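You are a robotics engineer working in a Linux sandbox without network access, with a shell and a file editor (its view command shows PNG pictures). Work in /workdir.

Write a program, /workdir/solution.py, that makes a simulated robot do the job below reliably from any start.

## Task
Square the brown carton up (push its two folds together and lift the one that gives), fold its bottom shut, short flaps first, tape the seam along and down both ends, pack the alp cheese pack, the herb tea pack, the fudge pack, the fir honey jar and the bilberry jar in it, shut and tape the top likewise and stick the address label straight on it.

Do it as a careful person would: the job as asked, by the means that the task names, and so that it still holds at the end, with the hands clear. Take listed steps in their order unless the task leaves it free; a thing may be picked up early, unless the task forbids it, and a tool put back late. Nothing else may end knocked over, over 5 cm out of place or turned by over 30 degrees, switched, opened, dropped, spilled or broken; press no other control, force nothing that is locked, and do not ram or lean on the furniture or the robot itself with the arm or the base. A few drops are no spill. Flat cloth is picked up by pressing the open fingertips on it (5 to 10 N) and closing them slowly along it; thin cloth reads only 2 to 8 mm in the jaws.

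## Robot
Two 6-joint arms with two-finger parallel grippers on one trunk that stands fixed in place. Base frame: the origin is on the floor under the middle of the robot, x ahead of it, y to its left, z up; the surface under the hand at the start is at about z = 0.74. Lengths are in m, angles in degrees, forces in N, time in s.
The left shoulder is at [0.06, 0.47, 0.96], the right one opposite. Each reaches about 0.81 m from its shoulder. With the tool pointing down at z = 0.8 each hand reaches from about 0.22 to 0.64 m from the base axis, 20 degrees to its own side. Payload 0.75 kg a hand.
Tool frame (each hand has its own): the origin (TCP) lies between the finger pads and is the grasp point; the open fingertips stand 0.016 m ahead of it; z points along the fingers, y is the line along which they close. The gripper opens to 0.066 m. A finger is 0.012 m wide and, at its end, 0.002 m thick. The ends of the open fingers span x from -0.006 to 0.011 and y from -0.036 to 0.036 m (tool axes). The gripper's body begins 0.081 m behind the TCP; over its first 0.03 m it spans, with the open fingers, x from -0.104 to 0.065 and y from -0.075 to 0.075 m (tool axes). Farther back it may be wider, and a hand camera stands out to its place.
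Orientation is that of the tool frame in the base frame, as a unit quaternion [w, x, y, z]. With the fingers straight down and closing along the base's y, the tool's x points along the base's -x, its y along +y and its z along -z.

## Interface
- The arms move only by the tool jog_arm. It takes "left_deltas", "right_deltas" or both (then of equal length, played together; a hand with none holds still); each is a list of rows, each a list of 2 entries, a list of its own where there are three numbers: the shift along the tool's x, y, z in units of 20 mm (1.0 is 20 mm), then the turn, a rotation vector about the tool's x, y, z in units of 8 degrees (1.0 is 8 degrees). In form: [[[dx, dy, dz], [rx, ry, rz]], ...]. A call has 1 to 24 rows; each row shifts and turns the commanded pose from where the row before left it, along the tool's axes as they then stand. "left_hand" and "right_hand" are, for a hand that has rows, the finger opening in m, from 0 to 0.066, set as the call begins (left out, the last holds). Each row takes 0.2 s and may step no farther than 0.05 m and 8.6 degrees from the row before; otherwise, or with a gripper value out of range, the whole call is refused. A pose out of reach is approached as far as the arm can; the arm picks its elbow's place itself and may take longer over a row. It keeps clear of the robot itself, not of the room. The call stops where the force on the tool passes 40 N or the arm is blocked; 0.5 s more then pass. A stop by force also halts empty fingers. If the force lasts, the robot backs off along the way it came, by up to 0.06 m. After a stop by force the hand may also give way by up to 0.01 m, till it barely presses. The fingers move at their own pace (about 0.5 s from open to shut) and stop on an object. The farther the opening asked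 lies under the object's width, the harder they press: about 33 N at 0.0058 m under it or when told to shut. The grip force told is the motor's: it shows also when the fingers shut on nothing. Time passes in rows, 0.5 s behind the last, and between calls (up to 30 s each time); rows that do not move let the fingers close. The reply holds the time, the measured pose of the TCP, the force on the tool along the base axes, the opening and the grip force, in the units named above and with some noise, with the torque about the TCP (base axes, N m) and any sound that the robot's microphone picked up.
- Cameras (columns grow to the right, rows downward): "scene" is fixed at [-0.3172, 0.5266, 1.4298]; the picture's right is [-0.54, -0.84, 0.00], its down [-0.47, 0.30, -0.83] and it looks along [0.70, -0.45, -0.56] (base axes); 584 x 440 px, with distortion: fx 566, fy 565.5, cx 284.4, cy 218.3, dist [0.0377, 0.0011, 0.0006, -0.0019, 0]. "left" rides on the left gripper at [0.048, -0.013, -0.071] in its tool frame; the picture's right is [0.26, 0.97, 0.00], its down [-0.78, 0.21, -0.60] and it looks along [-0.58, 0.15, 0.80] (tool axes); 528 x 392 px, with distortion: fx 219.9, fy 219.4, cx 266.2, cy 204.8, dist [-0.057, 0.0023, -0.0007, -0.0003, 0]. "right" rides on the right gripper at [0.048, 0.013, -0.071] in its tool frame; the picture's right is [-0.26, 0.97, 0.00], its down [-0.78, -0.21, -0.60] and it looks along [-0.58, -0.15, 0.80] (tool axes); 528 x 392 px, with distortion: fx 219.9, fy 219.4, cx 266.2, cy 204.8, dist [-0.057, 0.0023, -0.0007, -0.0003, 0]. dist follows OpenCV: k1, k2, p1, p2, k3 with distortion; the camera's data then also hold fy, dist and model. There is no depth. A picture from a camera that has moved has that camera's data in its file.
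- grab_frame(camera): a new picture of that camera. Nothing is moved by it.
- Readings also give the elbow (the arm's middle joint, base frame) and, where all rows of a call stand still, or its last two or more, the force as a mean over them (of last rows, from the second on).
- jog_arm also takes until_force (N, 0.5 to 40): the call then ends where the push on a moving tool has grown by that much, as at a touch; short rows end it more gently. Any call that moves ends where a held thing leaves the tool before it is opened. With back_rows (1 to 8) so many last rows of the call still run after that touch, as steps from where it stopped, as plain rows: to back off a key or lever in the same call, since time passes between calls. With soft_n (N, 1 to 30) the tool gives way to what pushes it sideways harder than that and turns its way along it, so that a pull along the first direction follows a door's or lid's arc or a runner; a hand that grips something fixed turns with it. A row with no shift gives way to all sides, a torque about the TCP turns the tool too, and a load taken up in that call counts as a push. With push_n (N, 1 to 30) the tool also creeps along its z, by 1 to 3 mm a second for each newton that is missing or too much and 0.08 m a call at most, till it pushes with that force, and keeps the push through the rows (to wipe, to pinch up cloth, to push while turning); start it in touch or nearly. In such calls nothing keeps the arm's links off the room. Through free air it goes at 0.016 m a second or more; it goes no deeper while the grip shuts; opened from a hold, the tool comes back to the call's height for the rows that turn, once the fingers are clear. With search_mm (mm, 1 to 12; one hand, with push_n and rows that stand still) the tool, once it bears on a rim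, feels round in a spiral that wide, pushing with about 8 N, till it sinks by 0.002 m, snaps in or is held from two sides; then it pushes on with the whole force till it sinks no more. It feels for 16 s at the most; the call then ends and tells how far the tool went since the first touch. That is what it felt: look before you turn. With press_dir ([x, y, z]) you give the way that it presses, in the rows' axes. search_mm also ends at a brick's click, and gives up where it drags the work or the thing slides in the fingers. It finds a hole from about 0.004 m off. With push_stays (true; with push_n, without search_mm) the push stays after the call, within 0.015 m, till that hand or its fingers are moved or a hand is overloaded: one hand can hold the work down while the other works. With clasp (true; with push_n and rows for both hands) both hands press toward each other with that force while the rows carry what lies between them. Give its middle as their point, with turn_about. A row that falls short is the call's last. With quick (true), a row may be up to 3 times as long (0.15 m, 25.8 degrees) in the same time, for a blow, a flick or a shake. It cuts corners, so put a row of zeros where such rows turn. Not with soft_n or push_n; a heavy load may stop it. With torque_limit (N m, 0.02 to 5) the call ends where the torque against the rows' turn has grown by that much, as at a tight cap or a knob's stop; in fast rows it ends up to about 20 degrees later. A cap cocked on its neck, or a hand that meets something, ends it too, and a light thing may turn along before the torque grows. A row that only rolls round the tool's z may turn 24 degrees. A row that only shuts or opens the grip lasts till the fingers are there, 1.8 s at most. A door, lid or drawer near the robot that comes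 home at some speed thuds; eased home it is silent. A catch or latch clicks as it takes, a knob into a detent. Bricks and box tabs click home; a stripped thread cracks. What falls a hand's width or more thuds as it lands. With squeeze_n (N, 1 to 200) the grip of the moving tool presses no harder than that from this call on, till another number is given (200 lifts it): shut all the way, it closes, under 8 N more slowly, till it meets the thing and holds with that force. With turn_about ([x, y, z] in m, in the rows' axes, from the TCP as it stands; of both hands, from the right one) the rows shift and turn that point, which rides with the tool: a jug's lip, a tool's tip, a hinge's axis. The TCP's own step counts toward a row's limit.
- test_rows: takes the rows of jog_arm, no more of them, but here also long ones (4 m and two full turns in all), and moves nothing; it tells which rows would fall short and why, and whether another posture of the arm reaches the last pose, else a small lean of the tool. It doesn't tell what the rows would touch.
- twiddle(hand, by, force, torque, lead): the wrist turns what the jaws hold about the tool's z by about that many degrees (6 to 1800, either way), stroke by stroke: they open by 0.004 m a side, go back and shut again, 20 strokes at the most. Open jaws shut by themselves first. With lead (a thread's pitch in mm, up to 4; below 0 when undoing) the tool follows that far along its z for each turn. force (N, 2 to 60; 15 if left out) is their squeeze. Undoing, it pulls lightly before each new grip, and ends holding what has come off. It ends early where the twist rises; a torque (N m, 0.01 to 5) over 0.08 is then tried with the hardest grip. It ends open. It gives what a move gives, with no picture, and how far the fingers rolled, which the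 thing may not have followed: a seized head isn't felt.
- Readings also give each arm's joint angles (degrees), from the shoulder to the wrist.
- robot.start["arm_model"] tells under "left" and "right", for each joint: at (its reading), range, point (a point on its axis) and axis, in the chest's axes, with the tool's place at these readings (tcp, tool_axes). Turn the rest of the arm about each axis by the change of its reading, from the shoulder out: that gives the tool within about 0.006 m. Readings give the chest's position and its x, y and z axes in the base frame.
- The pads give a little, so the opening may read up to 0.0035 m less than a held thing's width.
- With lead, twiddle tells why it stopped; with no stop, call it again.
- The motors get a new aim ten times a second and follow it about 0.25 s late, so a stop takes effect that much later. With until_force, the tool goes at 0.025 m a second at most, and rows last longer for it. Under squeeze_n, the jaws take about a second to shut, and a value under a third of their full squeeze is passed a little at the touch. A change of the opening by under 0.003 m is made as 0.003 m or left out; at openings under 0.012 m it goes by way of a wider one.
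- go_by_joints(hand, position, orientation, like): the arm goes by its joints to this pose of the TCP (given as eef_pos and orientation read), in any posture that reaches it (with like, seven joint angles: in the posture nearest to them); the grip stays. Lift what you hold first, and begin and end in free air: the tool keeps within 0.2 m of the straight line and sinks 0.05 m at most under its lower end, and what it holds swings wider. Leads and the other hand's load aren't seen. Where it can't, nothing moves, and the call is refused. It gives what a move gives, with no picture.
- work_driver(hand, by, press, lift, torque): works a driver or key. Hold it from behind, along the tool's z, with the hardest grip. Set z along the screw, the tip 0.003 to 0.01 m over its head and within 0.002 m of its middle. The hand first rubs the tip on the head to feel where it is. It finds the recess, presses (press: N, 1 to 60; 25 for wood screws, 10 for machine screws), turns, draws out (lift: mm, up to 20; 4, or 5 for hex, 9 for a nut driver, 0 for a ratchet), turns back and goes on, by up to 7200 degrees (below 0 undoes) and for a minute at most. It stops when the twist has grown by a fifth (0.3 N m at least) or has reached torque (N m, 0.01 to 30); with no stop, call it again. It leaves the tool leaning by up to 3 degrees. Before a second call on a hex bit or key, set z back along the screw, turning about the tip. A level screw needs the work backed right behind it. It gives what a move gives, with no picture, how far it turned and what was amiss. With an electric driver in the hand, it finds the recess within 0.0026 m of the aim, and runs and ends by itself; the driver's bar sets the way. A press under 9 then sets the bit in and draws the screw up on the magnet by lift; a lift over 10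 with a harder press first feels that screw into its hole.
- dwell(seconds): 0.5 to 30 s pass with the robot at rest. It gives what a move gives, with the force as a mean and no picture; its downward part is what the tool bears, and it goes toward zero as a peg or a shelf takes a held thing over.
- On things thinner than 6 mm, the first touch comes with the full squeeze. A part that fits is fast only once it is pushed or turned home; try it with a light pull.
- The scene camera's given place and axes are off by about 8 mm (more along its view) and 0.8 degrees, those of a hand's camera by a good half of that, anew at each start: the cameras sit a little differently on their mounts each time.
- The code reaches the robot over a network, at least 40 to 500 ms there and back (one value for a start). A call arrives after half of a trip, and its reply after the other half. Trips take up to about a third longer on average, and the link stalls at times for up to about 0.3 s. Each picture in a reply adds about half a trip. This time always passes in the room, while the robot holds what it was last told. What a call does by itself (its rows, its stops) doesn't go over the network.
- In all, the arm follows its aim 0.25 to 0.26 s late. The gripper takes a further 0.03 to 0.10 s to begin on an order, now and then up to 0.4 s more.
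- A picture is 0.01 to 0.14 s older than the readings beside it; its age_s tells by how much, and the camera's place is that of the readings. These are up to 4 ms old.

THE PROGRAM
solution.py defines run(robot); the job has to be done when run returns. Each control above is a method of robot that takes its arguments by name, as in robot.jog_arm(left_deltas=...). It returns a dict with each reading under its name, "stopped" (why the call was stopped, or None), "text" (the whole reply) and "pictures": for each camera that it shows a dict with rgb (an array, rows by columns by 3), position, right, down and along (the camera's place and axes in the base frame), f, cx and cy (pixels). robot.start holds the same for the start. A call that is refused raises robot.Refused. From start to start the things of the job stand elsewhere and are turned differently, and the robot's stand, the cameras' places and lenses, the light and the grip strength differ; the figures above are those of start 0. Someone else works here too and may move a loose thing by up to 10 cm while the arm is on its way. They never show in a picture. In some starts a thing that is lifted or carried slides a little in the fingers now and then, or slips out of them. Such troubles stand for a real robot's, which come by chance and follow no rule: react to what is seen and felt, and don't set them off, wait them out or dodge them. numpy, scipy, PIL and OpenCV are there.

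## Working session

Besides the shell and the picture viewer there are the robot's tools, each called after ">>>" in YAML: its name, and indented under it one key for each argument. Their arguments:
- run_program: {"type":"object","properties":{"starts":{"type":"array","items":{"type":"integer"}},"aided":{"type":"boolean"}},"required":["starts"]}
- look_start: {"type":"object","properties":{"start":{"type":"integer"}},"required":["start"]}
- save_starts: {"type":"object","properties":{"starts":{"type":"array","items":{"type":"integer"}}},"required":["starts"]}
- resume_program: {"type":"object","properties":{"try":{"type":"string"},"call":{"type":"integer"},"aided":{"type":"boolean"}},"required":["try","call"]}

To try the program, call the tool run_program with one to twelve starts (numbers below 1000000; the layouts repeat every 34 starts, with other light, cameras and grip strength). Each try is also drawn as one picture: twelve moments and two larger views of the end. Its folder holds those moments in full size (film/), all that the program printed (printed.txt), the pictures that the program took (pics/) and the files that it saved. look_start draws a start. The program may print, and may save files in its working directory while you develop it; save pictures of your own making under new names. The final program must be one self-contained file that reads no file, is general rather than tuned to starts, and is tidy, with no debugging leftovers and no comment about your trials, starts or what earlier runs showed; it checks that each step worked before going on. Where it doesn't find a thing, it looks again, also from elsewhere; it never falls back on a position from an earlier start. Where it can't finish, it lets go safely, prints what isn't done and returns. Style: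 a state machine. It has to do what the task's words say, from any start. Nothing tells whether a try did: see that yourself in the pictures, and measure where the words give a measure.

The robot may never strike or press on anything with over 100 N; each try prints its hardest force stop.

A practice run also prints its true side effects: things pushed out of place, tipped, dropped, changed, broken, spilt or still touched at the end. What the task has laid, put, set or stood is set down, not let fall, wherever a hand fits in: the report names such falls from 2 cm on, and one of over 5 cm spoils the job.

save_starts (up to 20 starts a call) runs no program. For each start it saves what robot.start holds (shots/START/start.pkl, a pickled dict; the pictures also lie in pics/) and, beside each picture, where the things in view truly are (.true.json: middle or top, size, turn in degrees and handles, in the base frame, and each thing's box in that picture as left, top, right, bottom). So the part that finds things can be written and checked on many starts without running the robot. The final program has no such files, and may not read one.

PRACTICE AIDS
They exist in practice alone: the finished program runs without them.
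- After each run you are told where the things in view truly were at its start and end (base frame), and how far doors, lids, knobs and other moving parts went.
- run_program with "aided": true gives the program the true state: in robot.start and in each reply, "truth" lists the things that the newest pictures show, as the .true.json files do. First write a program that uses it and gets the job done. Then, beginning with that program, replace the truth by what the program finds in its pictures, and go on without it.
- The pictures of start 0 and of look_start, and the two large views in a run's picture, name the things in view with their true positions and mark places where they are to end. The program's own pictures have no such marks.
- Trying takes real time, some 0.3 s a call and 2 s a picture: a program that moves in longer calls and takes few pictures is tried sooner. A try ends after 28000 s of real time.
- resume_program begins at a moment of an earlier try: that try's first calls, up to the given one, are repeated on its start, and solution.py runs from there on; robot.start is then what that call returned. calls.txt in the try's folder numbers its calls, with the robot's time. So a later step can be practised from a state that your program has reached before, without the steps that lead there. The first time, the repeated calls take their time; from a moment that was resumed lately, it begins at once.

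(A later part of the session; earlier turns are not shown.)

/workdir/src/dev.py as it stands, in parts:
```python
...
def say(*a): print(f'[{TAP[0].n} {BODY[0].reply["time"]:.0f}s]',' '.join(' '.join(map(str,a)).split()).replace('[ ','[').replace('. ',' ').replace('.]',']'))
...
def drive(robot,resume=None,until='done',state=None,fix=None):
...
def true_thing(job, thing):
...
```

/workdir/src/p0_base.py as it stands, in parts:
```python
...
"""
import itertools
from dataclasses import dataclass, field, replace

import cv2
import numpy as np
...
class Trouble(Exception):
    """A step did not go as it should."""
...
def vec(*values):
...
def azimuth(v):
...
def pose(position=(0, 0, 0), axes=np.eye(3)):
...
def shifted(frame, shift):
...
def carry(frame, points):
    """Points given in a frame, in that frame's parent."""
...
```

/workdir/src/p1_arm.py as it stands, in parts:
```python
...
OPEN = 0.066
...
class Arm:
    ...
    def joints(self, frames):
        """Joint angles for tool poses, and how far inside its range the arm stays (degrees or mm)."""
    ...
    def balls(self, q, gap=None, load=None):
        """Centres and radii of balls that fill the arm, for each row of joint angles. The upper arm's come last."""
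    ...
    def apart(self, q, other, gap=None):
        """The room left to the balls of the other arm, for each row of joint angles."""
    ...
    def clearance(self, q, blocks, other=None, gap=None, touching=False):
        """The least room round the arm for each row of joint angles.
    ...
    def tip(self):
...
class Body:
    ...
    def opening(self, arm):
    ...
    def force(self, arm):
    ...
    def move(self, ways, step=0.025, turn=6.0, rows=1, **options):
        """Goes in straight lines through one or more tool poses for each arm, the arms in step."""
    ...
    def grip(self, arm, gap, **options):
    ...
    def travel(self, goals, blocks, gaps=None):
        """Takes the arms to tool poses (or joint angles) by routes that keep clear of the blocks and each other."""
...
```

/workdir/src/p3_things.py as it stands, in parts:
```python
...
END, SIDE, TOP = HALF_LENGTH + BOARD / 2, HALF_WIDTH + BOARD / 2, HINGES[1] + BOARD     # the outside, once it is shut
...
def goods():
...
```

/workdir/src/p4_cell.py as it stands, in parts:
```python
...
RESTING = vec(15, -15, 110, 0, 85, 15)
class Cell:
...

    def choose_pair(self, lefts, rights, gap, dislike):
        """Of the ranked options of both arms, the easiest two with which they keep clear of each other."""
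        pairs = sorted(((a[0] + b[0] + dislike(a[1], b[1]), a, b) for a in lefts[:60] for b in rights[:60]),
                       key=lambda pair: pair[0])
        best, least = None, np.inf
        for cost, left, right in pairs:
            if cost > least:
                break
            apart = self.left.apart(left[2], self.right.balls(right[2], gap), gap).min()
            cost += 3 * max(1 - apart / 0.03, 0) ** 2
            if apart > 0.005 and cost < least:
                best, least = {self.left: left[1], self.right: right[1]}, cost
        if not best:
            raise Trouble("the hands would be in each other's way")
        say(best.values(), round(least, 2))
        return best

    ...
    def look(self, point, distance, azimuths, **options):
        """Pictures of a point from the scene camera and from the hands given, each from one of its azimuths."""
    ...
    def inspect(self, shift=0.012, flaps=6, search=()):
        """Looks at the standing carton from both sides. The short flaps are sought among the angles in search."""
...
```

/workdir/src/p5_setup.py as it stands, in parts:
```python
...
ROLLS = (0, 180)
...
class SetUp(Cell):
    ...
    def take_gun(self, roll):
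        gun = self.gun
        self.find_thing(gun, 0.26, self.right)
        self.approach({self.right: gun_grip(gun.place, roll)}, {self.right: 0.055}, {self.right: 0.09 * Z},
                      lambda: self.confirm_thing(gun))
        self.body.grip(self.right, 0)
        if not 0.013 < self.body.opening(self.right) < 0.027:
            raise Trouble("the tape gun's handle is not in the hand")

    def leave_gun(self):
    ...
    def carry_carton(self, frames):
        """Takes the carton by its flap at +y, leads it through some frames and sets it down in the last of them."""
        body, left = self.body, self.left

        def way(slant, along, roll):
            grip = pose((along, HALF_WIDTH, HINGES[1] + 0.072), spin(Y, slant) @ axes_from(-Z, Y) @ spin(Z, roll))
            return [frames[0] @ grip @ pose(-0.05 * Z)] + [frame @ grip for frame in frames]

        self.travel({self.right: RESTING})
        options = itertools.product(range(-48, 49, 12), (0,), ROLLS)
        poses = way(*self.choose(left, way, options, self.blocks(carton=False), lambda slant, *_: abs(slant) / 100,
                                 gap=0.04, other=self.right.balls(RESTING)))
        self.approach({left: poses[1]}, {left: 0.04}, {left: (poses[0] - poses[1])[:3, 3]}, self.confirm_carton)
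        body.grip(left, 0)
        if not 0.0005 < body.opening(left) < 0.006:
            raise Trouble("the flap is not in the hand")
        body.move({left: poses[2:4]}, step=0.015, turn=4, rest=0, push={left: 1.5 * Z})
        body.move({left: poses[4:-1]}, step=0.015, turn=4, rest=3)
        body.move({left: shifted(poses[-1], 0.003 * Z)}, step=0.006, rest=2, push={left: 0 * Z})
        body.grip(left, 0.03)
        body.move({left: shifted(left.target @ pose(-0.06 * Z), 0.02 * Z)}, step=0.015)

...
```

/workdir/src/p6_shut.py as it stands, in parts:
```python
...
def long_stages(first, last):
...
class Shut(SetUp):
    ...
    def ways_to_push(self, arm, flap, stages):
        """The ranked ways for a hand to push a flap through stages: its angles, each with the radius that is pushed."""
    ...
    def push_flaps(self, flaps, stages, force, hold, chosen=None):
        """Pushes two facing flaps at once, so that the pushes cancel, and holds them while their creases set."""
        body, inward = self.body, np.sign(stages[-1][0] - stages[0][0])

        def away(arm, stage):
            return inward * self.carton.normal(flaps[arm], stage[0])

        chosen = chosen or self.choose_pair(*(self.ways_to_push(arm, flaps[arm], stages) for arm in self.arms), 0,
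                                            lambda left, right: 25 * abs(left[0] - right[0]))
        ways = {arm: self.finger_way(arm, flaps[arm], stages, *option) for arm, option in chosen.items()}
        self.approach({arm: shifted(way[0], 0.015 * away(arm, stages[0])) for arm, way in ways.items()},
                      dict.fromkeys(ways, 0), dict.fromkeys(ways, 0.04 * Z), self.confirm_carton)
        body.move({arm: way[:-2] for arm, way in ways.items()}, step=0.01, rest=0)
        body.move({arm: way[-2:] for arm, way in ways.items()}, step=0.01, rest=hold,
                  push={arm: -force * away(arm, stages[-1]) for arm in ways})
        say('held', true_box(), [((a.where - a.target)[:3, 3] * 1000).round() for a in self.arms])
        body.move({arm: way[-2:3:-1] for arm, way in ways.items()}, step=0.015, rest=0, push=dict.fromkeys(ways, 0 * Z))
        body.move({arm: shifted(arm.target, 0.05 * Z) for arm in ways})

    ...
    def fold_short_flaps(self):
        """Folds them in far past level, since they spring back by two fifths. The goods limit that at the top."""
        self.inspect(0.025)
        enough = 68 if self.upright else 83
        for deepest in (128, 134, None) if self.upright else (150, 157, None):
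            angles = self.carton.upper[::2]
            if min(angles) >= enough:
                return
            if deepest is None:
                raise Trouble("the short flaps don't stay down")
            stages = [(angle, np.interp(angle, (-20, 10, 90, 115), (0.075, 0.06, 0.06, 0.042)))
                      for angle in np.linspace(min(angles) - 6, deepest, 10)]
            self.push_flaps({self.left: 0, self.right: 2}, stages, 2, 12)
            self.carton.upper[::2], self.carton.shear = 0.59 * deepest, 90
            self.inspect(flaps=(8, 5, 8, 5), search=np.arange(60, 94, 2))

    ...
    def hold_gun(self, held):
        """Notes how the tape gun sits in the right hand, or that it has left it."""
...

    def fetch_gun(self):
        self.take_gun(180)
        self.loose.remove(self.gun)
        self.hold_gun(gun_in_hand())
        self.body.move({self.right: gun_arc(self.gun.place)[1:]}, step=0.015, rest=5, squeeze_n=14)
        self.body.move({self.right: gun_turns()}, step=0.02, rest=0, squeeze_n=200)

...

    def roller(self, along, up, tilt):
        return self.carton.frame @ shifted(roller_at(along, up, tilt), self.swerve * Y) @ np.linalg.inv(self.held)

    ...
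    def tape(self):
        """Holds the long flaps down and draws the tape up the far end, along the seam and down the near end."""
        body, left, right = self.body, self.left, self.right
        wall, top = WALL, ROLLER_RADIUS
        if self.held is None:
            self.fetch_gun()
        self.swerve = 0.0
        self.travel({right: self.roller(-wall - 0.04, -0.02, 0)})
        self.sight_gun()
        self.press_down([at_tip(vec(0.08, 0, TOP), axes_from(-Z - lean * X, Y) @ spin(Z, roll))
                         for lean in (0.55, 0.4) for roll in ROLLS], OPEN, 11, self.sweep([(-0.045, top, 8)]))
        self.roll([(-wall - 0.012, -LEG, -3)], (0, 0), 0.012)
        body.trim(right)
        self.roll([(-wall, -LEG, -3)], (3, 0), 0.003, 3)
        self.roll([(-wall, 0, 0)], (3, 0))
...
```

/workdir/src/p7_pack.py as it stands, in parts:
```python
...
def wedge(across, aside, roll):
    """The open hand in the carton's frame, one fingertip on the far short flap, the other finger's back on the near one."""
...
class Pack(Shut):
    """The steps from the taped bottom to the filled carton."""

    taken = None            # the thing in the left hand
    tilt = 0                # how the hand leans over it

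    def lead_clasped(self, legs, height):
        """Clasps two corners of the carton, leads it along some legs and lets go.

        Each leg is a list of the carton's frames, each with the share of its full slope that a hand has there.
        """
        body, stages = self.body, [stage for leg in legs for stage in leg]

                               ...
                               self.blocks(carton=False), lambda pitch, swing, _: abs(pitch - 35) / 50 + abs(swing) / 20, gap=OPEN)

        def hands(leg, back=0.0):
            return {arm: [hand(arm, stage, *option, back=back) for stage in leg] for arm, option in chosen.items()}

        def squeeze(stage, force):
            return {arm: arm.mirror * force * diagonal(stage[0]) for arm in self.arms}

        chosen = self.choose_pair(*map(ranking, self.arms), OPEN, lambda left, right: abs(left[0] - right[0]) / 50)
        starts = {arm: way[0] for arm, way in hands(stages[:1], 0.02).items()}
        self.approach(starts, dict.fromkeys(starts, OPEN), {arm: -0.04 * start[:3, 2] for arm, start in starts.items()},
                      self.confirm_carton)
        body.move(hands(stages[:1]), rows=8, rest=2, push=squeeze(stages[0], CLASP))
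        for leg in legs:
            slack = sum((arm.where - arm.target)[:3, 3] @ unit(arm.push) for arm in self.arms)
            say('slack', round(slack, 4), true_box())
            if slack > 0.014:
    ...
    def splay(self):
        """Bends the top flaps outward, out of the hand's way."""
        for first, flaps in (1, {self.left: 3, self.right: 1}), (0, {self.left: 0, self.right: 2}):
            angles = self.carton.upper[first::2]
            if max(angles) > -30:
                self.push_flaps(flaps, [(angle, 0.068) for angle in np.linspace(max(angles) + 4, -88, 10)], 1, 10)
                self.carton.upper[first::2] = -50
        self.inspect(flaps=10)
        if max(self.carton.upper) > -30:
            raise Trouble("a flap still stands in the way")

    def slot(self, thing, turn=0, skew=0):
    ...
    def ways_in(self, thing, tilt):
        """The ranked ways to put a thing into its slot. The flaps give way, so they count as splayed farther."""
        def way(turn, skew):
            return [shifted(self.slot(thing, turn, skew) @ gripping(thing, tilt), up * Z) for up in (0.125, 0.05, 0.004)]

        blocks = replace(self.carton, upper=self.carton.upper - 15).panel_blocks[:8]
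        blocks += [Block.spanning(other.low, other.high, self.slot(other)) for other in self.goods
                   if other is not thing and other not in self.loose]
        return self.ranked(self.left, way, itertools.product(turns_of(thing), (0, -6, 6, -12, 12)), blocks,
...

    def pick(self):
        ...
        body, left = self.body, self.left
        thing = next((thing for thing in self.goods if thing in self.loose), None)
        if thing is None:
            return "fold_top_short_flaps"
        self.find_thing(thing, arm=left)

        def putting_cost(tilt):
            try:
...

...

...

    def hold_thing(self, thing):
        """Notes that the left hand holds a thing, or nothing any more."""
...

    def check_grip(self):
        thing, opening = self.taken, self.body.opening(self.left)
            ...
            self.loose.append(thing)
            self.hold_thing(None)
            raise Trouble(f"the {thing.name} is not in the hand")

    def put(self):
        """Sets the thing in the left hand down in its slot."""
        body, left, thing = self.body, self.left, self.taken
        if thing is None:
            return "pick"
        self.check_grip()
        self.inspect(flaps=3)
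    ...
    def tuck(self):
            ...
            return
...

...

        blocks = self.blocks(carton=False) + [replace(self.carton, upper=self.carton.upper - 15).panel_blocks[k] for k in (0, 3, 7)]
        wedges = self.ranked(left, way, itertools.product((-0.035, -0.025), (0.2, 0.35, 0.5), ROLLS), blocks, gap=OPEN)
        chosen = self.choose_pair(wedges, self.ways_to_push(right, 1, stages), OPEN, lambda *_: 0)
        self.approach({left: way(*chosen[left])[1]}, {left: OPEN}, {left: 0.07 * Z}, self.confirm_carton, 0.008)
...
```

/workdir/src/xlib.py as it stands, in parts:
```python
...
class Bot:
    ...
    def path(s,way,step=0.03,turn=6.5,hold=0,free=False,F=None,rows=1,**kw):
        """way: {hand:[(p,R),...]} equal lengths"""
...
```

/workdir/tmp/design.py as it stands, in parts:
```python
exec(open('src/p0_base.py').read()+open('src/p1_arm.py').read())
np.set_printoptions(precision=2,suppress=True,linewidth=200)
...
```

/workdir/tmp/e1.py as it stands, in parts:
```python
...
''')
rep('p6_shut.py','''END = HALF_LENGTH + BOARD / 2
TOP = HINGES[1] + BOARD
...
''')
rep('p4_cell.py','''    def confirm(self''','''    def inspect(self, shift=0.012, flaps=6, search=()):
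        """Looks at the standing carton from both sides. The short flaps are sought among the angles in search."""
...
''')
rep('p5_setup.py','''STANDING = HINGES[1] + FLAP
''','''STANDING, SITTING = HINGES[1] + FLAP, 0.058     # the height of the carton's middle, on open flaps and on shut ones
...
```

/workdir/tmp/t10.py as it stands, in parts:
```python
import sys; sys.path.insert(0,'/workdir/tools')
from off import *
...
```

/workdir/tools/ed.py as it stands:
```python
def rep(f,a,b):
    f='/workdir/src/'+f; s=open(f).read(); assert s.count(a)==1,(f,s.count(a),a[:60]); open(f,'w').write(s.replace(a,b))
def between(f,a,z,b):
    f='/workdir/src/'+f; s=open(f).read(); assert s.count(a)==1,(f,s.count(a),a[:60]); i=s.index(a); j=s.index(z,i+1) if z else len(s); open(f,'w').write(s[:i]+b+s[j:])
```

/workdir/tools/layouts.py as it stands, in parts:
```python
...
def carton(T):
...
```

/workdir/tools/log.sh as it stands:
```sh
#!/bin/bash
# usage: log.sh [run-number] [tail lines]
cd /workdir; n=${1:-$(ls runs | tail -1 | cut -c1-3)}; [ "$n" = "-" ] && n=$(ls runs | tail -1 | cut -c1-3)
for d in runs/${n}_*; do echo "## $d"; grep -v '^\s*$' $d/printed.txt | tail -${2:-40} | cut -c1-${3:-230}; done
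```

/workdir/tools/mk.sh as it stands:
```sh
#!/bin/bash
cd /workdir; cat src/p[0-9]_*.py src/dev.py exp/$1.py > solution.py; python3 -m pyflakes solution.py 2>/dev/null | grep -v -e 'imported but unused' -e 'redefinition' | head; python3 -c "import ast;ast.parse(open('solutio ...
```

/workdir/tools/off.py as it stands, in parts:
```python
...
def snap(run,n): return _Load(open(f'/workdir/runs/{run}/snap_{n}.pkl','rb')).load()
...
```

```bash
cd /workdir; bash tools/log.sh - 110 210
```

```text
## runs/065_start4
[252 416s] turn_over
[256 418s] box [0.345 -0.041 0.882] az 156 sh 92 [90 90 90 90] sup 0.05 | true [0.355 0.035 0.881] az 126 up -1.00 bB90 bW90 fB90 lB90 lW90 rB90 rW90
[256 418s] box [0.359 0.038 0.882] az 126 sh 91 [91 89 90 90] sup 0.79 | true [0.355 0.035 0.881] az 126 up -1.00 bB90 bW90 fB90 lB90 lW90 rB90 rW90
[256 418s] dict_values([(35, 0, 0), (35, 0, 0)]) 0.61
[260 424s] confirm carton [0.001 -0 ] 0.72 358
[264 431s] slack -0.005 [0.36 0.038 0.881] az 128 up -1.00 bW90 fB90 lB90 lW90 rB90 rW90
[265 432s] slack -0.0043 [0.36 0.034 0.9 ] az 128 up -1.00 bW90 fB90 lB90 lW90 rB90 rW90
[266 434s] slack -0.0034 [0.369 -0.025 0.968] az 127 up -1.00 bW90 fB90 lB90 lW90 rB90 rW90
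[269 446s] slack -0.0068 [0.371 -0.026 0.974] az 53 up 1.00 bW90 lB90 lW90 rB90 rW90
[272 453s] align
[276 457s] box [0.37 -0.019 0.798] az 52 sh 91 [2 3 1 2] sup 0.88 | true [0.368 -0.02 0.797] az 52 up 1.00 bW90 lB90 lW90 rW90
[282 472s] confirm carton [0.001 -0.001] 0.8 271
[295 493s] box [0.374 -0.006 0.798] az 150 sh 90 [1 -0 0 2] sup 0.81 | true [0.368 -0.01 0.797] az 150 up 1.00 bB90 bW90 lW90 rW90
[295 493s] splay
[295 493s] dict_values([(0, 0.1, 0.05, 270), (0, 0.1, 0.05, 315)]) 0.33
[300 501s] confirm carton [-0 -0.001] 0.76 205
[305 512s] held [0.366 -0.015 0.797] az 150 up 1.00 bB90 bT-86 bW90 fB90 fT-85 lW90 [array([-8., -9., 2]), array([0., 1., 1])]
[307 515s] dict_values([(0, -0.1, 0.05, 225), (0, -0.1, 0.3, 315)]) 0.36
[312 523s] confirm carton [-0 -0.001] 0.71 302
[317 534s] held [0.359 -0.007 0.797] az 150 up 1.00 bW91 fT-45 lB90 lT-82 lW89 rB90 rT-80 rW89 [array([1., -2., 6]), array([-3., 4., 11])]
[323 541s] box [0.364 -0.003 0.798] az 150 sh 91 [-43 -48 -43 -45] sup 0.82 | true [0.359 -0.007 0.797] az 150 up 1.00 bT-46 bW91 fT-45 lB90 lT-44 lW89 rT-43 rW89
[323 541s] pick
[326 544s] thing alp cheese pack [0.25 0.258 -1.219] [0.87 0.75] ([0.249, 0.256, 0.761], 179.0)
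[326 544s] alp cheese pack 0 18 0.44
[330 548s] confirm alp cheese pack [-0 -0.001] 0.38 198
[333 554s] opening 0.0518 [0.4 -0.3 7.5]
[334 556s] put
[334 556s] opening 0.0518 [-0.8 -0.9 -5.2]
[337 558s] box [0.364 -0.002 0.798] az 150 sh 90 [-43 -48 -44 -42] sup 0.87 | true [0.359 -0.007 0.797] az 150 up 1.00 bT-46 bW91 fT-45 lB90 lT-44 lW89 rT-43 rW89
[343 571s] confirm carton [-0 -0.001] 0.82 234
[346 575s] opening 0.0518 [0.7 -1 -0.4]
[349 579s] lag [-1 -1 -1] [1.2 -1.4 0.5]
[349 579s] opening 0.0518 [1.2 -1.4 0.5]
[354 583s] put alp cheese pack [-65 -26 -29] yaw -1 box [359 -8 797] 150 {'tilt': 0, 'foot_top_z': [0.747, 0.789]}
[354 583s] pick
[358 590s] thing herb tea pack [0.316 0.455 -69.737] [0.77 0.68] ([0.317, 0.451, 0.762], -71.0)
[358 590s] herb tea pack 0 6 0.69
[362 593s] confirm herb tea pack [0 -0] 0.81 166
[365 599s] opening 0.0493 [1.7 0.4 6.4]
[366 602s] put
[366 602s] opening 0.0493 [0.2 -1.2 -4 ]
[369 603s] box [0.365 -0.002 0.798] az 150 sh 91 [-43 -48 -44 -42] sup 0.86 | true [0.359 -0.007 0.797] az 150 up 1.00 bB90 bT-46 bW91 fT-45 lT-44 rB90 rT-43 rW89
[374 610s] confirm carton [-0 -0] 0.76 239
[377 614s] opening 0.0493 [0.7 -0.1 1.9]
[380 619s] lag [-1 -2 6] [0.9 -0.9 0.5]
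[380 619s] opening 0.0493 [0.9 -0.9 0.5]
[385 623s] put herb tea pack [72 -33 -27] yaw 89 box [359 -7 797] 150 {'tilt': 0, 'foot_top_z': [0.747, 0.792]}
[385 623s] pick
[388 627s] thing fudge pack [0.365 0.303 -11.144] [0.85 0.75] ([0.364, 0.299, 0.756], -11.0)
[388 627s] fudge pack 0 -12 1.45
[392 631s] confirm fudge pack [-0 -0.001] 0.42 218
[397 640s] opening 0.0473 [0.1 0.8 6.1]
[398 642s] put
[398 642s] opening 0.0473 [0.1 -0.1 -4.5]
[401 643s] box [0.364 -0.001 0.798] az 150 sh 90 [-42 -48 -44 -41] sup 0.88 | true [0.359 -0.007 0.797] az 150 up 1.00 bT-46 bW91 fB90 fT-45 lT-44 lW89 rT-43 rW89
[406 651s] confirm carton [0 -0.001] 0.84 223
[407 654s] opening 0.0473 [-1.4 3.3 0 ]
[409 657s] lag [1 -1 1] [0.9 -0.8 1.6]
[409 657s] opening 0.0473 [0.9 -0.8 1.6]
[414 661s] put fudge pack [9 33 -37] yaw 88 box [359 -7 797] 150 {'tilt': 0, 'foot_top_z': [0.744, 0.776]}
[414 661s] pick
[417 667s] thing fir honey jar [0.473 0.468 -0 ] [0.79 0.9 ] ([0.474, 0.462, 0.764], -168.0)
[417 667s] fir honey jar 255 -24 0.48
[421 671s] confirm fir honey jar [0.002 0.001] 0.92 318
[426 680s] opening 0.0497 [0.1 -0.7 3.8]
[427 682s] put
[427 682s] opening 0.0497 [-1 -0.8 -4 ]
[430 683s] box [0.364 -0.001 0.798] az 150 sh 91 [-42 -48 -44 -41] sup 0.89 | true [0.359 -0.007 0.797] az 150 up 1.00 bB90 bT-46 bW91 fT-45 lT-44 rB90 rT-43 rW89
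[434 689s] confirm carton [0 -0.001] 0.85 239
[437 693s] opening 0.0497 [0.6 0.9 1.4]
[440 698s] lag [0 -0 0] [0.8 -0.7 -0.1]
[440 698s] opening 0.0497 [0.8 -0.7 -0.1]
[445 702s] put fir honey jar [-61 43 -25] yaw 57 box [359 -8 797] 150 {'tilt': 0, 'foot_top_z': [0.747, 0.796]}
[445 702s] pick
[448 706s] thing bilberry jar [0.515 0.338 -0 ] [0.77 0.9 ] ([0.515, 0.333, 0.764], -174.0)
[448 706s] bilberry jar 240 -24 0.88
[452 710s] confirm bilberry jar [0.002 0 ] 0.72 292
[455 716s] opening 0.05 [2.2 0.1 7.4]
EXC Trouble('the arm stopped: stopped in row 7 (left hand): the held thing left the tool; the commanded pose is now the measured one') [('drive', 2262), ('step', 2189), ('pick', 2024), ('move', 415), ('play', 3
calls 456 real 352s cpu 13s
```

View /workdir/runs/065_start4/film.png

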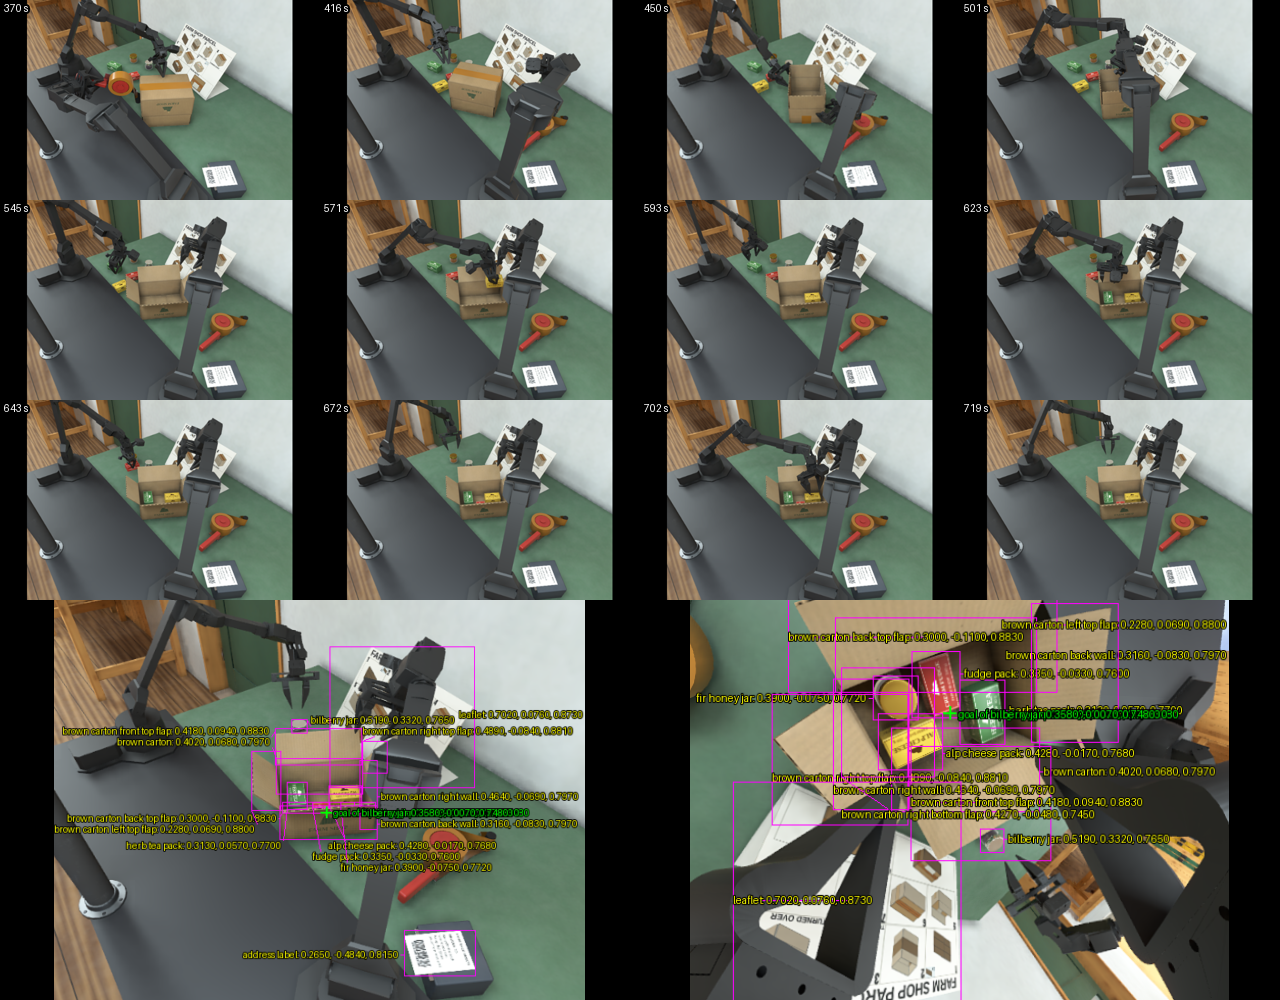

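```bash
cd /workdir; cat > src/p9_job.py <<'E'


# ---------------------------------------------------------------- the state machine

# Each state is a method, which may name the state to go on with. Otherwise the next one in this table follows.
STATES = {
    "survey": "find the things on the table",
    "make_room": "make room for squaring",
    "square": "square the carton up",
    "true_up": "make its walls stay square",
    "stand_up": "stand it on end",
    "fold_short_flaps": "fold the short flaps",
    "tuck": "bring a long flap over the short ones",
    "fold_long_flaps": "fold the long flaps",
    "fetch_gun": "take up the tape gun",
    "tape": "tape the seam",
    "return_gun": "put the tape gun back",
    "check_tape": "check the tape",
    "turn_over": "turn the carton over",
    "align": "place it for packing",
    "splay": "open its top",
    "pick": "take up the goods",
    "put": "pack the goods",
    "peel_label": "peel the label off",
    "stick_label": "stick the label on",
    "rub_label": "smooth the label down",
    "rest": "take the hands clear",
}
TRIES = 4


class Job(Label):
    def __init__(self, robot):
        super().__init__(robot)
        self.state = "survey"
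        self.failures = Counter()

    def step(self):
        """Runs one state. After trouble the hands withdraw, and the state looks afresh and tries again."""
        order = [*STATES, "done"]
        try:
            self.state = getattr(self, self.state)() or order[order.index(self.state) + 1]
        except (Trouble, self.robot.Refused) as trouble:
            print(f"While trying to {STATES[self.state]}: {trouble}.")
            say('TROUBLE', [(f.name, f.lineno) for f in traceback.extract_tb(trouble.__traceback__)][1:4])
            stage = self.state, self.upright, self.packed
            self.failures[stage] += 1
            self.withdraw()
            if self.failures[stage] >= TRIES:
                self.give_up()

    def withdraw(self):
        """Notes what has left the hands, lets go of all that they aren't meant to hold, and backs them off."""
        body = self.body
        if self.taken and not self.holds_thing():
            self.lose_thing()
        if self.held is not None and not self.holds_gun():
            self.lose_gun()
        for arm in self.arms:
            gaps = {} if len(arm.load) or arm.gap > 0.02 else {arm: min(body.opening(arm) + 0.015, OPEN)}
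            for back, up in (0.04, 0.04), (0, 0.05), (0.04, 0), (0, 0):
                goal = shifted(arm.where, up * Z) @ pose(-back * Z)
                with suppress(Trouble, self.robot.Refused):
                    body.move({arm: arm.where}, rows=2, rest=2, push={arm: 0 * Z}, gaps=gaps)
                    body.move({arm: goal}, step=0.012)
                    break

    def rest(self):
        self.travel({arm: RESTING for arm in self.arms}, {arm: OPEN for arm in self.arms})

    def give_up(self):
        print(f"Giving up. Not done: {STATES[self.state]}, and all that follows it.")
        self.state = "done"
E
cat > tmp/e.py <<'E'
import sys; sys.path.insert(0,'/workdir/tools')
from ed import *
rep('p0_base.py','''import itertools
''','''import itertools
from collections import Counter
from contextlib import suppress
''')
between('p7_pack.py','    def check_grip','    def put','''    def holds_thing(self):
        say('opening', self.body.opening(self.left), self.body.force(self.left))
        return abs(self.body.opening(self.left) - 2 * self.taken.high[1] + 0.001) < 0.005

    def check_grip(self):
        if not self.holds_thing():
            raise Trouble(f"the {self.taken.name} is not in the hand")

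    def lose_thing(self):
        """Notes that the thing has slipped out of the hand, to be sought below it."""
        self.taken.place[:2] = self.left.tip[:2]
        self.loose.append(self.taken)
        self.hold_thing(None)

''')
rep('p7_pack.py','''        thing = next((thing for thing in self.goods if thing in self.loose), None)
        if thing is None:
            return "fold_top_short_flaps"
''','''        if self.taken:
            return
        thing = self.goods[self.packed]
''')
rep('p7_pack.py','''        self.hold_thing(None)
        body.move({left: shifted(left.target, 0.11 * Z)}, step=0.015)
        say('put', thing.name, true_thing(self, thing))
        return "pick"
''','''        self.hold_thing(None)
        self.packed += 1
        body.move({left: shifted(left.target, 0.11 * Z)}, step=0.015)
        say('put', thing.name, true_thing(self, thing))
        return self.after_packing()

    def after_packing(self):
        return "pick" if self.packed < len(self.goods) else "fold_short_flaps"
''')
rep('p7_pack.py','''        if thing is None:
            return "pick"
        self.check_grip()''','''        if thing is None:
            return self.after_packing()
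        self.check_grip()''')
rep('p7_pack.py','''for other in self.goods
                   if other is not thing and other not in self.loose]''','''for other in self.goods[:self.packed]]''')
rep('p7_pack.py','''    taken = None            # the thing in the left hand
''','''    packed = 0              # how many of the goods are in it
    taken = None            # the thing in the left hand
''')
rep('p7_pack.py','''        self.inspect(flaps=10)
        if max(self.carton.upper[1::2]) > 35:
            return
''','''        self.inspect(flaps=10)
        if max(self.carton.upper[1::2]) > 35 or min(self.carton.upper[::2]) >= 83:
            return
''')
rep('p6_shut.py','''    def fetch_gun(self):
        self.take_gun(180)
''','''    def lose_gun(self):
        """Notes that the tape gun has slipped out of the hand, to be sought below it."""
        frame = self.right.where @ self.held
        self.gun.place = vec(*frame[:2, 3], azimuth(frame[:3, 0]))
        self.loose.append(self.gun)
        self.hold_gun(None)

    def fetch_gun(self):
        if self.held is not None:
            return
        self.take_gun(180)
''')
rep('p6_shut.py','''        if self.held is None:
            self.fetch_gun()
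''','''        if self.held is None:
            return "fetch_gun"
''')
rep('p6_shut.py','''    def roller(self''','''    def check_tape(self):
        views = self.inspect(0.02, 8)
        self.look(carry(self.carton.frame, (END, 0, 0.02)), 0.25, {self.left: (100, 120, 140)}, elevations=(30, 40))
        self.look(carry(self.carton.frame, (-END, 0, 0.02)), 0.25, {self.right: (-80, -60, -40)}, elevations=(30, 40))
        return "peel_label" if self.upright else None

    def roller(self''')
rep('p5_setup.py','''        if not 0.013 < self.body.opening(self.right) < 0.027:
            raise Trouble("the tape gun's handle is not in the hand")
''','''        if not self.holds_gun():
            raise Trouble("the tape gun's handle is not in the hand")

    def holds_gun(self):
        return 0.013 < self.body.opening(self.right) < 0.027
''')
rep('p5_setup.py','self.body.grip(self.right, 0)\n','self.body.grip(self.right, 0, squeeze_n=200)\n')
rep('p5_setup.py','body.grip(left, 0)\n','body.grip(left, 0, squeeze_n=200)\n')
E
python3 tmp/e.py
cat > exp/r.py <<'E'
def fix(j):
    j.failures=Counter(); j.packed=4
def main(robot): drive(robot,('065_start4',445),state='pick',fix=fix)
E
bash tools/mk.sh r; ls runs/065_start4/snap*
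```

```text
runs/065_start4/snap_252.pkl
runs/065_start4/snap_272.pkl
runs/065_start4/snap_295.pkl
runs/065_start4/snap_323.pkl
runs/065_start4/snap_334.pkl
runs/065_start4/snap_354.pkl
runs/065_start4/snap_366.pkl
runs/065_start4/snap_385.pkl
runs/065_start4/snap_398.pkl
runs/065_start4/snap_414.pkl
runs/065_start4/snap_427.pkl
runs/065_start4/snap_445.pkl
```

>>> resume_program:
  try: "065_start4"
  call: 445
  aided: true

```text
start 4: the program ran to its end; ended at 836 s after 98 calls; force stops 0; side effects: none; picture: runs/066_start4/film.png
truly, at the start (base frame, m): brown carton middle [0.271, 0.074, 0.742], turned -78.0 degrees; alp cheese pack middle [0.249, 0.256, 0.761], turned 179.0 degrees; brown carton inside top [0.222, 0.064, 0.828], turned -78.0 degrees; herb tea pack middle [0.317, 0.451, 0.762], turned -71.0 degrees; fudge pack middle [0.364, 0.299, 0.756], turned -11.0 degrees; fir honey jar middle [0.474, 0.462, 0.764], turned -168.0 degrees; bilberry jar middle [0.515, 0.333, 0.764], turned -174.0 degrees; address label middle [0.265, -0.484, 0.815], turned -121.0 degrees; brown carton back top flap middle [0.402, -0.072, 0.752], turned to 0.0 degrees (shut 90.0, open 0.0); brown carton back wall middle [0.305, -0.092, 0.752], turned to 178.0 degrees (shut 90.0, open 0.0); brown carton front top flap middle [0.368, 0.095, 0.742], turned to 0.0 degrees (shut 90.0, open 0.0); brown carton left top flap middle [0.357, 0.128, 0.749], turned to 0.0 degrees (shut 90.0, open 0.0); brown carton left wall middle [0.264, 0.109, 0.749], turned to 2.0 degrees (shut 90.0, open 0.0); brown carton back bottom flap middle [0.209, -0.112, 0.752], turned to 0.0 degrees (shut 90.0, open 0.0); brown carton left bottom flap middle [0.171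, 0.089, 0.749], turned to 0.0 degrees (shut 90.0, open 0.0); leaflet middle [0.702, 0.076, 0.873], turned -95.0 degrees
truly, at the end (base frame, m): brown carton middle [0.402, 0.066, 0.797], turned -30.0 degrees; alp cheese pack middle [0.428, -0.021, 0.768], turned -31.0 degrees; brown carton inside top [0.358, -0.009, 0.748], turned -30.0 degrees; herb tea pack middle [0.313, 0.056, 0.77], turned -120.0 degrees; fudge pack middle [0.333, -0.032, 0.759], turned -121.0 degrees; fir honey jar middle [0.389, -0.077, 0.772], turned -153.0 degrees; bilberry jar middle [0.271, -0.011, 0.772], turned 171.0 degrees; address label middle [0.265, -0.484, 0.815], turned -121.0 degrees; brown carton right top flap middle [0.427, -0.05, 0.862], turned to 73.0 degrees (shut 90.0, open 0.0); brown carton back top flap middle [0.299, -0.111, 0.883], turned to -46.2 degrees (shut 90.0, open 0.0); brown carton front top flap middle [0.417, 0.092, 0.884], turned to -45.1 degrees (shut 90.0, open 0.0); brown carton left top flap middle [0.289, 0.032, 0.861], turned to 74.4 degrees (shut 90.0, open 0.0); brown carton right wall middle [0.463, -0.071, 0.797], turned to 89.4 degrees (shut 90.0, open 0.0); brown carton back wall middle [0.315, -0.085, 0.797], turned to 90.6 degrees (shut 90.0, open 0.0); brown carton right bottom flap middle [0.426, -0.049, 0.745], turned to 89.7 degrees (shut 90.0, open 0.0); brown carton left wall middle [0.253, 0.052, 0.797], turned to 89.4 degrees (shut 90.0, open 0.0)
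truly, parts that move: brown carton back top flap turns from 90 (shut) to 0 (open) degrees: 0 at the start, -46.2 to 0 on the way, -46.2 at the end; brown carton back wall turns from 90 (shut) to 0 (open) degrees: 178 at the start, 89.5 to 178 on the way, 90.6 at the end; brown carton front top flap turns from 90 (shut) to 0 (open) degrees: 0 at the start, -84.7 to 1.1 on the way, -45.1 at the end; brown carton left top flap turns from 90 (shut) to 0 (open) degrees: 0 at the start, -81.9 to 127.1 on the way, 74.4 at the end; brown carton left wall turns from 90 (shut) to 0 (open) degrees: 2 at the start, 2 to 90.5 on the way, 89.4 at the end; brown carton back bottom flap turns from 90 (shut) to 0 (open) degrees: 0 at the start, 0 to 90.2 on the way, 90 at the end; brown carton left bottom flap turns from 90 (shut) to 0 (open) degrees: 0 at the start, 0 to 90 on the way, 89.7 at the end; brown carton front bottom flap turns from 90 (shut) to 0 (open) degrees: 90.2 at the start, 90 to 90.2 on the way, 90 at the end
```

```bash
cd /workdir; bash tools/log.sh - 70 230
```

```text
## runs/066_start4
[445 702s] pick
[448 706s] thing bilberry jar [0.516 0.339 -0 ] [0.77 0.9 ] ([0.515, 0.333, 0.764], -174.0)
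[448 706s] bilberry jar 240 -24 0.88
[452 710s] confirm bilberry jar [0.001 0 ] 0.74 291
[455 716s] opening 0.05 [3.7 1.1 5.9]
[456 719s] put
[456 719s] opening 0.05 [-0.3 -0.3 -3.9]
[459 720s] box [0.364 -0.002 0.798] az 149 sh 91 [-42 -48 -44 -40] sup 0.89 | true [0.359 -0.008 0.797] az 149 up 1.00 bT-46 bW91 fT-45 lT-44 rB90 rT-43 rW89
[463 725s] confirm carton [0 -0.001] 0.82 249
[466 729s] opening 0.05 [0.5 -1.6 0.2]
[468 732s] lag [-0 -1 0] [-0.1 0.1 0.7]
[468 732s] opening 0.05 [-0.1 0.1 0.7]
[473 737s] put bilberry jar [75 45 -25] yaw 21 box [359 -8 797] 150 {'tilt': 0, 'foot_top_z': [0.747, 0.796]}
[473 737s] fold_short_flaps
[477 739s] box [0.363 -0.004 0.798] az 149 sh 91 [-43 -48 -43 -46] sup 0.88 | true [0.359 -0.008 0.797] az 149 up 1.00 bT-46 bW91 fT-45 lT-44 lW89 rB90 rT-43 rW89
[477 739s] dict_values([(0, 0.1, 0.05, 135), (0, 0.1, 0.3, 315)]) 0.4
[481 746s] confirm carton [-0 -0.001] 0.85 243
[486 759s] held [0.358 -0.009 0.798] az 149 up 1.00 bW91 fB90 lB90 lT123 lW89 rB90 rT118 rW89 [array([1., -2., 1]), array([-3., 5., 2])]
[492 766s] box [0.363 -0.006 0.798] az 150 sh 90 [72 -48 70 -44] sup 0.90 | true [0.358 -0.01 0.797] az 149 up 1.00 bT-46 bW91 fT-45 lT69 lW89 rB90 rT66 rW89
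[492 766s] short flaps [68 -47.975 64 -44.318]
[492 766s] dict_values([(0, 0.1, 0.3, 180), (0, 0.1, 0.3, 0)]) 0.56
[496 772s] confirm carton [-0 -0.001] 0.86 245
[501 782s] held [0.358 -0.009 0.798] az 149 up 1.00 bW91 fB90 lB90 lT127 lW89 rB90 rT126 rW89 [array([2., -3., 3]), array([-1., 6., 2])]
[508 789s] box [0.364 -0.005 0.798] az 150 sh 90 [78 -48 75 -44] sup 0.92 | true [0.358 -0.009 0.797] az 149 up 1.00 bT-46 bW91 fT-45 lB90 lT74 lW89 rT73 rW89
[508 789s] short flaps [74 -47.837 72 -43.729]
[508 789s] tuck
[512 791s] box [0.365 -0.005 0.798] az 150 sh 90 [77 -47 75 -44] sup 0.90 | true [0.358 -0.009 0.797] az 149 up 1.00 bT-46 bW91 fT-45 lB90 lT74 lW89 rT73 rW89
While trying to bring a long flap over the short ones: the hands would be in each other's way.
[512 791s] TROUBLE [('tuck', 2108), ('choose_pair', 1143)]
[516 800s] tuck
[520 802s] box [0.363 -0.007 0.798] az 149 sh 91 [77 -48 75 -44] sup 0.91 | true [0.358 -0.01 0.797] az 149 up 1.00 bT-46 bW91 fT-45 lT74 lW89 rB90 rT73 rW89
While trying to bring a long flap over the short ones: the hands would be in each other's way.
[520 802s] TROUBLE [('tuck', 2108), ('choose_pair', 1143)]
[524 810s] tuck
[528 813s] box [0.363 -0.006 0.798] az 150 sh 91 [77 -48 75 -43] sup 0.87 | true [0.358 -0.01 0.797] az 149 up 1.00 bT-46 bW91 fT-45 lT74 lW89 rB90 rT73 rW89
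While trying to bring a long flap over the short ones: the hands would be in each other's way.
[528 813s] TROUBLE [('tuck', 2108), ('choose_pair', 1143)]
[534 824s] tuck
[538 826s] box [0.363 -0.006 0.798] az 150 sh 91 [78 -48 75 -43] sup 0.87 | true [0.358 -0.01 0.797] az 149 up 1.00 bT-46 bW91 fT-45 lT74 lW89 rB90 rT73 rW89
While trying to bring a long flap over the short ones: the hands would be in each other's way.
[538 826s] TROUBLE [('tuck', 2108), ('choose_pair', 1143)]
Giving up. Not done: bring a long flap over the short ones, and all that follows it.
[543 836s] end
calls 543 real 159s cpu 13s
```

```bash
cd /workdir; cat > tmp/t11.py <<'E'
import sys; sys.path.insert(0,'/workdir/tools')
from off import *
import traceback
j=snap('066_start4',508); l,r=j.left,j.right; frame=j.carton.frame
for last in 84,70:
  stages=long_stages(j.carton.upper[1],last)
  R=j.ways_to_push(r,1,stages); print(len(R),[(round(c,2),o) for c,o,q in R[:3]])
  pb=replace(j.carton,upper=j.carton.upper-15).panel_blocks
  for o in itertools.product((-0.035,-0.02),(0.2,0.35,0.5,0.7),ROLLS):
    W=[shifted(frame@wedge(*o),up*Z) for up in (0.07,0,0,0,0)]; q,m=l.joints(np.array(W))
    cl=[round(1000*l.clearance(q,[pb[k]],None,OPEN,True).min()) for k in (0,3,7)]
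    ap=np.array([l.apart(q,r.balls(x[2],0),OPEN).min() for x in R]); ap2=np.array([l.apart(q,r.balls(x[2],OPEN),OPEN).min() for x in R]); k=np.argmin([x[0]+3*max(1-a/0.03,0)**2 for x,a in zip(R,ap)])
    print(o,'m',m.min().round(),cl,'best',k,R[k][1],round(R[k][0],2),round(ap[k],3),'max60',ap2[:60].max().round(3))
E
python3 tmp/t11.py
```

```text
440 [(np.float64(0.11), (0, -0.1, 0.05, 45)), (np.float64(0.11), (0, -0.1, 0.05, 0)), (np.float64(0.12), (0, -0.1, 0.05, 90))]
(-0.035, 0.2, 0) m 14.0 [38, 13, 10] best 140 (0, 0.65, -0.2, 315) 0.48 0.023 max60 0.006
(-0.035, 0.2, 180) m 14.0 [38, 13, 13] best 136 (0, 0.65, -0.2, 0) 0.47 0.016 max60 -0.006
(-0.035, 0.35, 0) m 11.0 [38, 4, -7] best 67 (0, 0.35, -0.2, 315) 0.31 0.025 max60 0.015
(-0.035, 0.35, 180) m 11.0 [38, 4, 4] best 136 (0, 0.65, -0.2, 0) 0.47 0.031 max60 -0.003
(-0.035, 0.5, 0) m 12.0 [37, -4, -20] best 54 (0, 0.35, 0.05, 0) 0.29 0.03 max60 0.028
(-0.035, 0.5, 180) m 12.0 [37, -4, -7] best 63 (0, 0.35, -0.2, 0) 0.3 0.029 max60 0.008
(-0.035, 0.7, 0) m 17.0 [37, -13, -16] best 4 (0, 0.1, 0.05, 45) 0.13 0.029 max60 0.043
(-0.035, 0.7, 180) m 17.0 [37, -13, -16] best 21 (0, 0.1, -0.2, 90) 0.19 0.024 max60 0.017
(-0.02, 0.2, 0) m 15.0 [38, 27, 18] best 271 (-0.025, 0.65, 0.05, 315) 0.84 0.02 max60 -0.003
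(-0.02, 0.2, 180) m 15.0 [38, 27, 24] best 314 (-0.025, 0.35, -0.2, 45) 1.06 0.012 max60 -0.013
(-0.02, 0.35, 0) m 11.0 [38, 17, 0] best 140 (0, 0.65, -0.2, 315) 0.48 0.023 max60 0.006
(-0.02, 0.35, 180) m 11.0 [38, 17, 12] best 148 (0, 0.65, -0.2, 90) 0.49 0.022 max60 -0.009
(-0.02, 0.5, 0) m 11.0 [37, 9, -16] best 67 (0, 0.35, -0.2, 315) 0.31 0.023 max60 0.013
(-0.02, 0.5, 180) m 11.0 [37, 9, 0] best 136 (0, 0.65, -0.2, 0) 0.47 0.035 max60 -0.003
(-0.02, 0.7, 0) m 16.0 [36, 1, -28] best 53 (0, 0.35, 0.05, 45) 0.28 0.029 max60 0.028
(-0.02, 0.7, 180) m 16.0 [36, 1, -14] best 63 (0, 0.35, -0.2, 0) 0.3 0.031 max60 0.008
440 [(np.float64(0.11), (0, -0.1, 0.05, 45)), (np.float64(0.11), (0, -0.1, 0.05, 0)), (np.float64(0.12), (0, -0.1, 0.05, 90))]
(-0.035, 0.2, 0) m 14.0 [38, 13, 10] best 79 (-0.025, 0.1, -0.2, 315) 0.28 0.025 max60 0.003
(-0.035, 0.2, 180) m 14.0 [38, 13, 13] best 72 (-0.025, 0.1, -0.2, 45) 0.27 0.02 max60 0.001
(-0.035, 0.35, 0) m 11.0 [38, 4, -7] best 72 (-0.025, 0.1, -0.2, 45) 0.27 0.032 max60 0.015
(-0.035, 0.35, 180) m 11.0 [38, 4, 4] best 172 (-0.025, 0.35, -0.2, 90) 0.41 0.03 max60 0.008
(-0.035, 0.5, 0) m 12.0 [37, -4, -20] best 34 (-0.025, 0.1, 0.05, 45) 0.23 0.031 max60 0.021
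(-0.035, 0.5, 180) m 12.0 [37, -4, -7] best 93 (0, 0.35, -0.2, 0) 0.3 0.033 max60 0.008
(-0.035, 0.7, 0) m 17.0 [37, -13, -16] best 4 (0, 0.1, 0.05, 45) 0.13 0.033 max60 0.036
(-0.035, 0.7, 180) m 17.0 [37, -13, -16] best 17 (0, 0.1, -0.2, 0) 0.18 0.03 max60 0.021
(-0.02, 0.2, 0) m 15.0 [38, 27, 18] best 295 (-0.025, 0.65, -0.2, 315) 0.59 0.028 max60 -0.006
(-0.02, 0.2, 180) m 15.0 [38, 27, 24] best 161 (-0.025, 0.35, -0.2, 45) 0.4 0.022 max60 -0.004
(-0.02, 0.35, 0) m 11.0 [38, 17, 0] best 161 (-0.025, 0.35, -0.2, 45) 0.4 0.029 max60 0.003
(-0.02, 0.35, 180) m 11.0 [38, 17, 12] best 350 (-0.025, 0.65, -0.2, 45) 0.65 0.028 max60 -0.003
(-0.02, 0.5, 0) m 11.0 [37, 9, -16] best 71 (-0.025, 0.1, -0.2, 0) 0.27 0.027 max60 0.008
(-0.02, 0.5, 180) m 11.0 [37, 9, 0] best 159 (-0.025, 0.35, -0.2, 0) 0.4 0.03 max60 0.002
(-0.02, 0.7, 0) m 16.0 [36, 1, -28] best 34 (-0.025, 0.1, 0.05, 45) 0.23 0.031 max60 0.026
(-0.02, 0.7, 180) m 16.0 [36, 1, -14] best 71 (-0.025, 0.1, -0.2, 0) 0.27 0.029 max60 0.012
```

```bash
cd /workdir; cat > tmp/e.py <<'E'
import sys; sys.path.insert(0,'/workdir/tools')
from ed import *
rep('p4_cell.py','def choose_pair(self, lefts, rights, gap, dislike):','def choose_pair(self, lefts, rights, gaps, dislike=lambda left, right: 0):')
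rep('p4_cell.py','for a in lefts[:60] for b in rights[:60]),','for a in lefts[:150] for b in rights[:300]),')
rep('p4_cell.py','''        for cost, left, right in pairs:
''','''        for cost, left, right in pairs[:4000]:
''')
rep('p4_cell.py','self.right.balls(right[2], gap), gap).min()','self.right.balls(right[2], gaps[1]), gaps[0]).min()')
rep('p6_shut.py','for arm in self.arms), 0,\n','for arm in self.arms), (0, 0),\n')
rep('p7_pack.py','self.arms), OPEN, lambda left','self.arms), (OPEN, OPEN), lambda left')
rep('p7_pack.py','stages), OPEN, lambda *_: 0)','stages), (OPEN, 0))')
rep('p7_pack.py','itertools.product((-0.035, -0.025), (0.2, 0.35, 0.5), ROLLS)','itertools.product((-0.033, -0.024), (0.2, 0.35), ROLLS)')
rep('p6_shut.py','(128, 134, None)','(134, 140, None)')
rep('p6_shut.py','enough = 68 if','enough = 62 if')
E
python3 tmp/e.py
cat > exp/r.py <<'E'
def main(robot): drive(robot,('066_start4',508),state='tuck')
E
bash tools/mk.sh r
```

```text
(no output)
```

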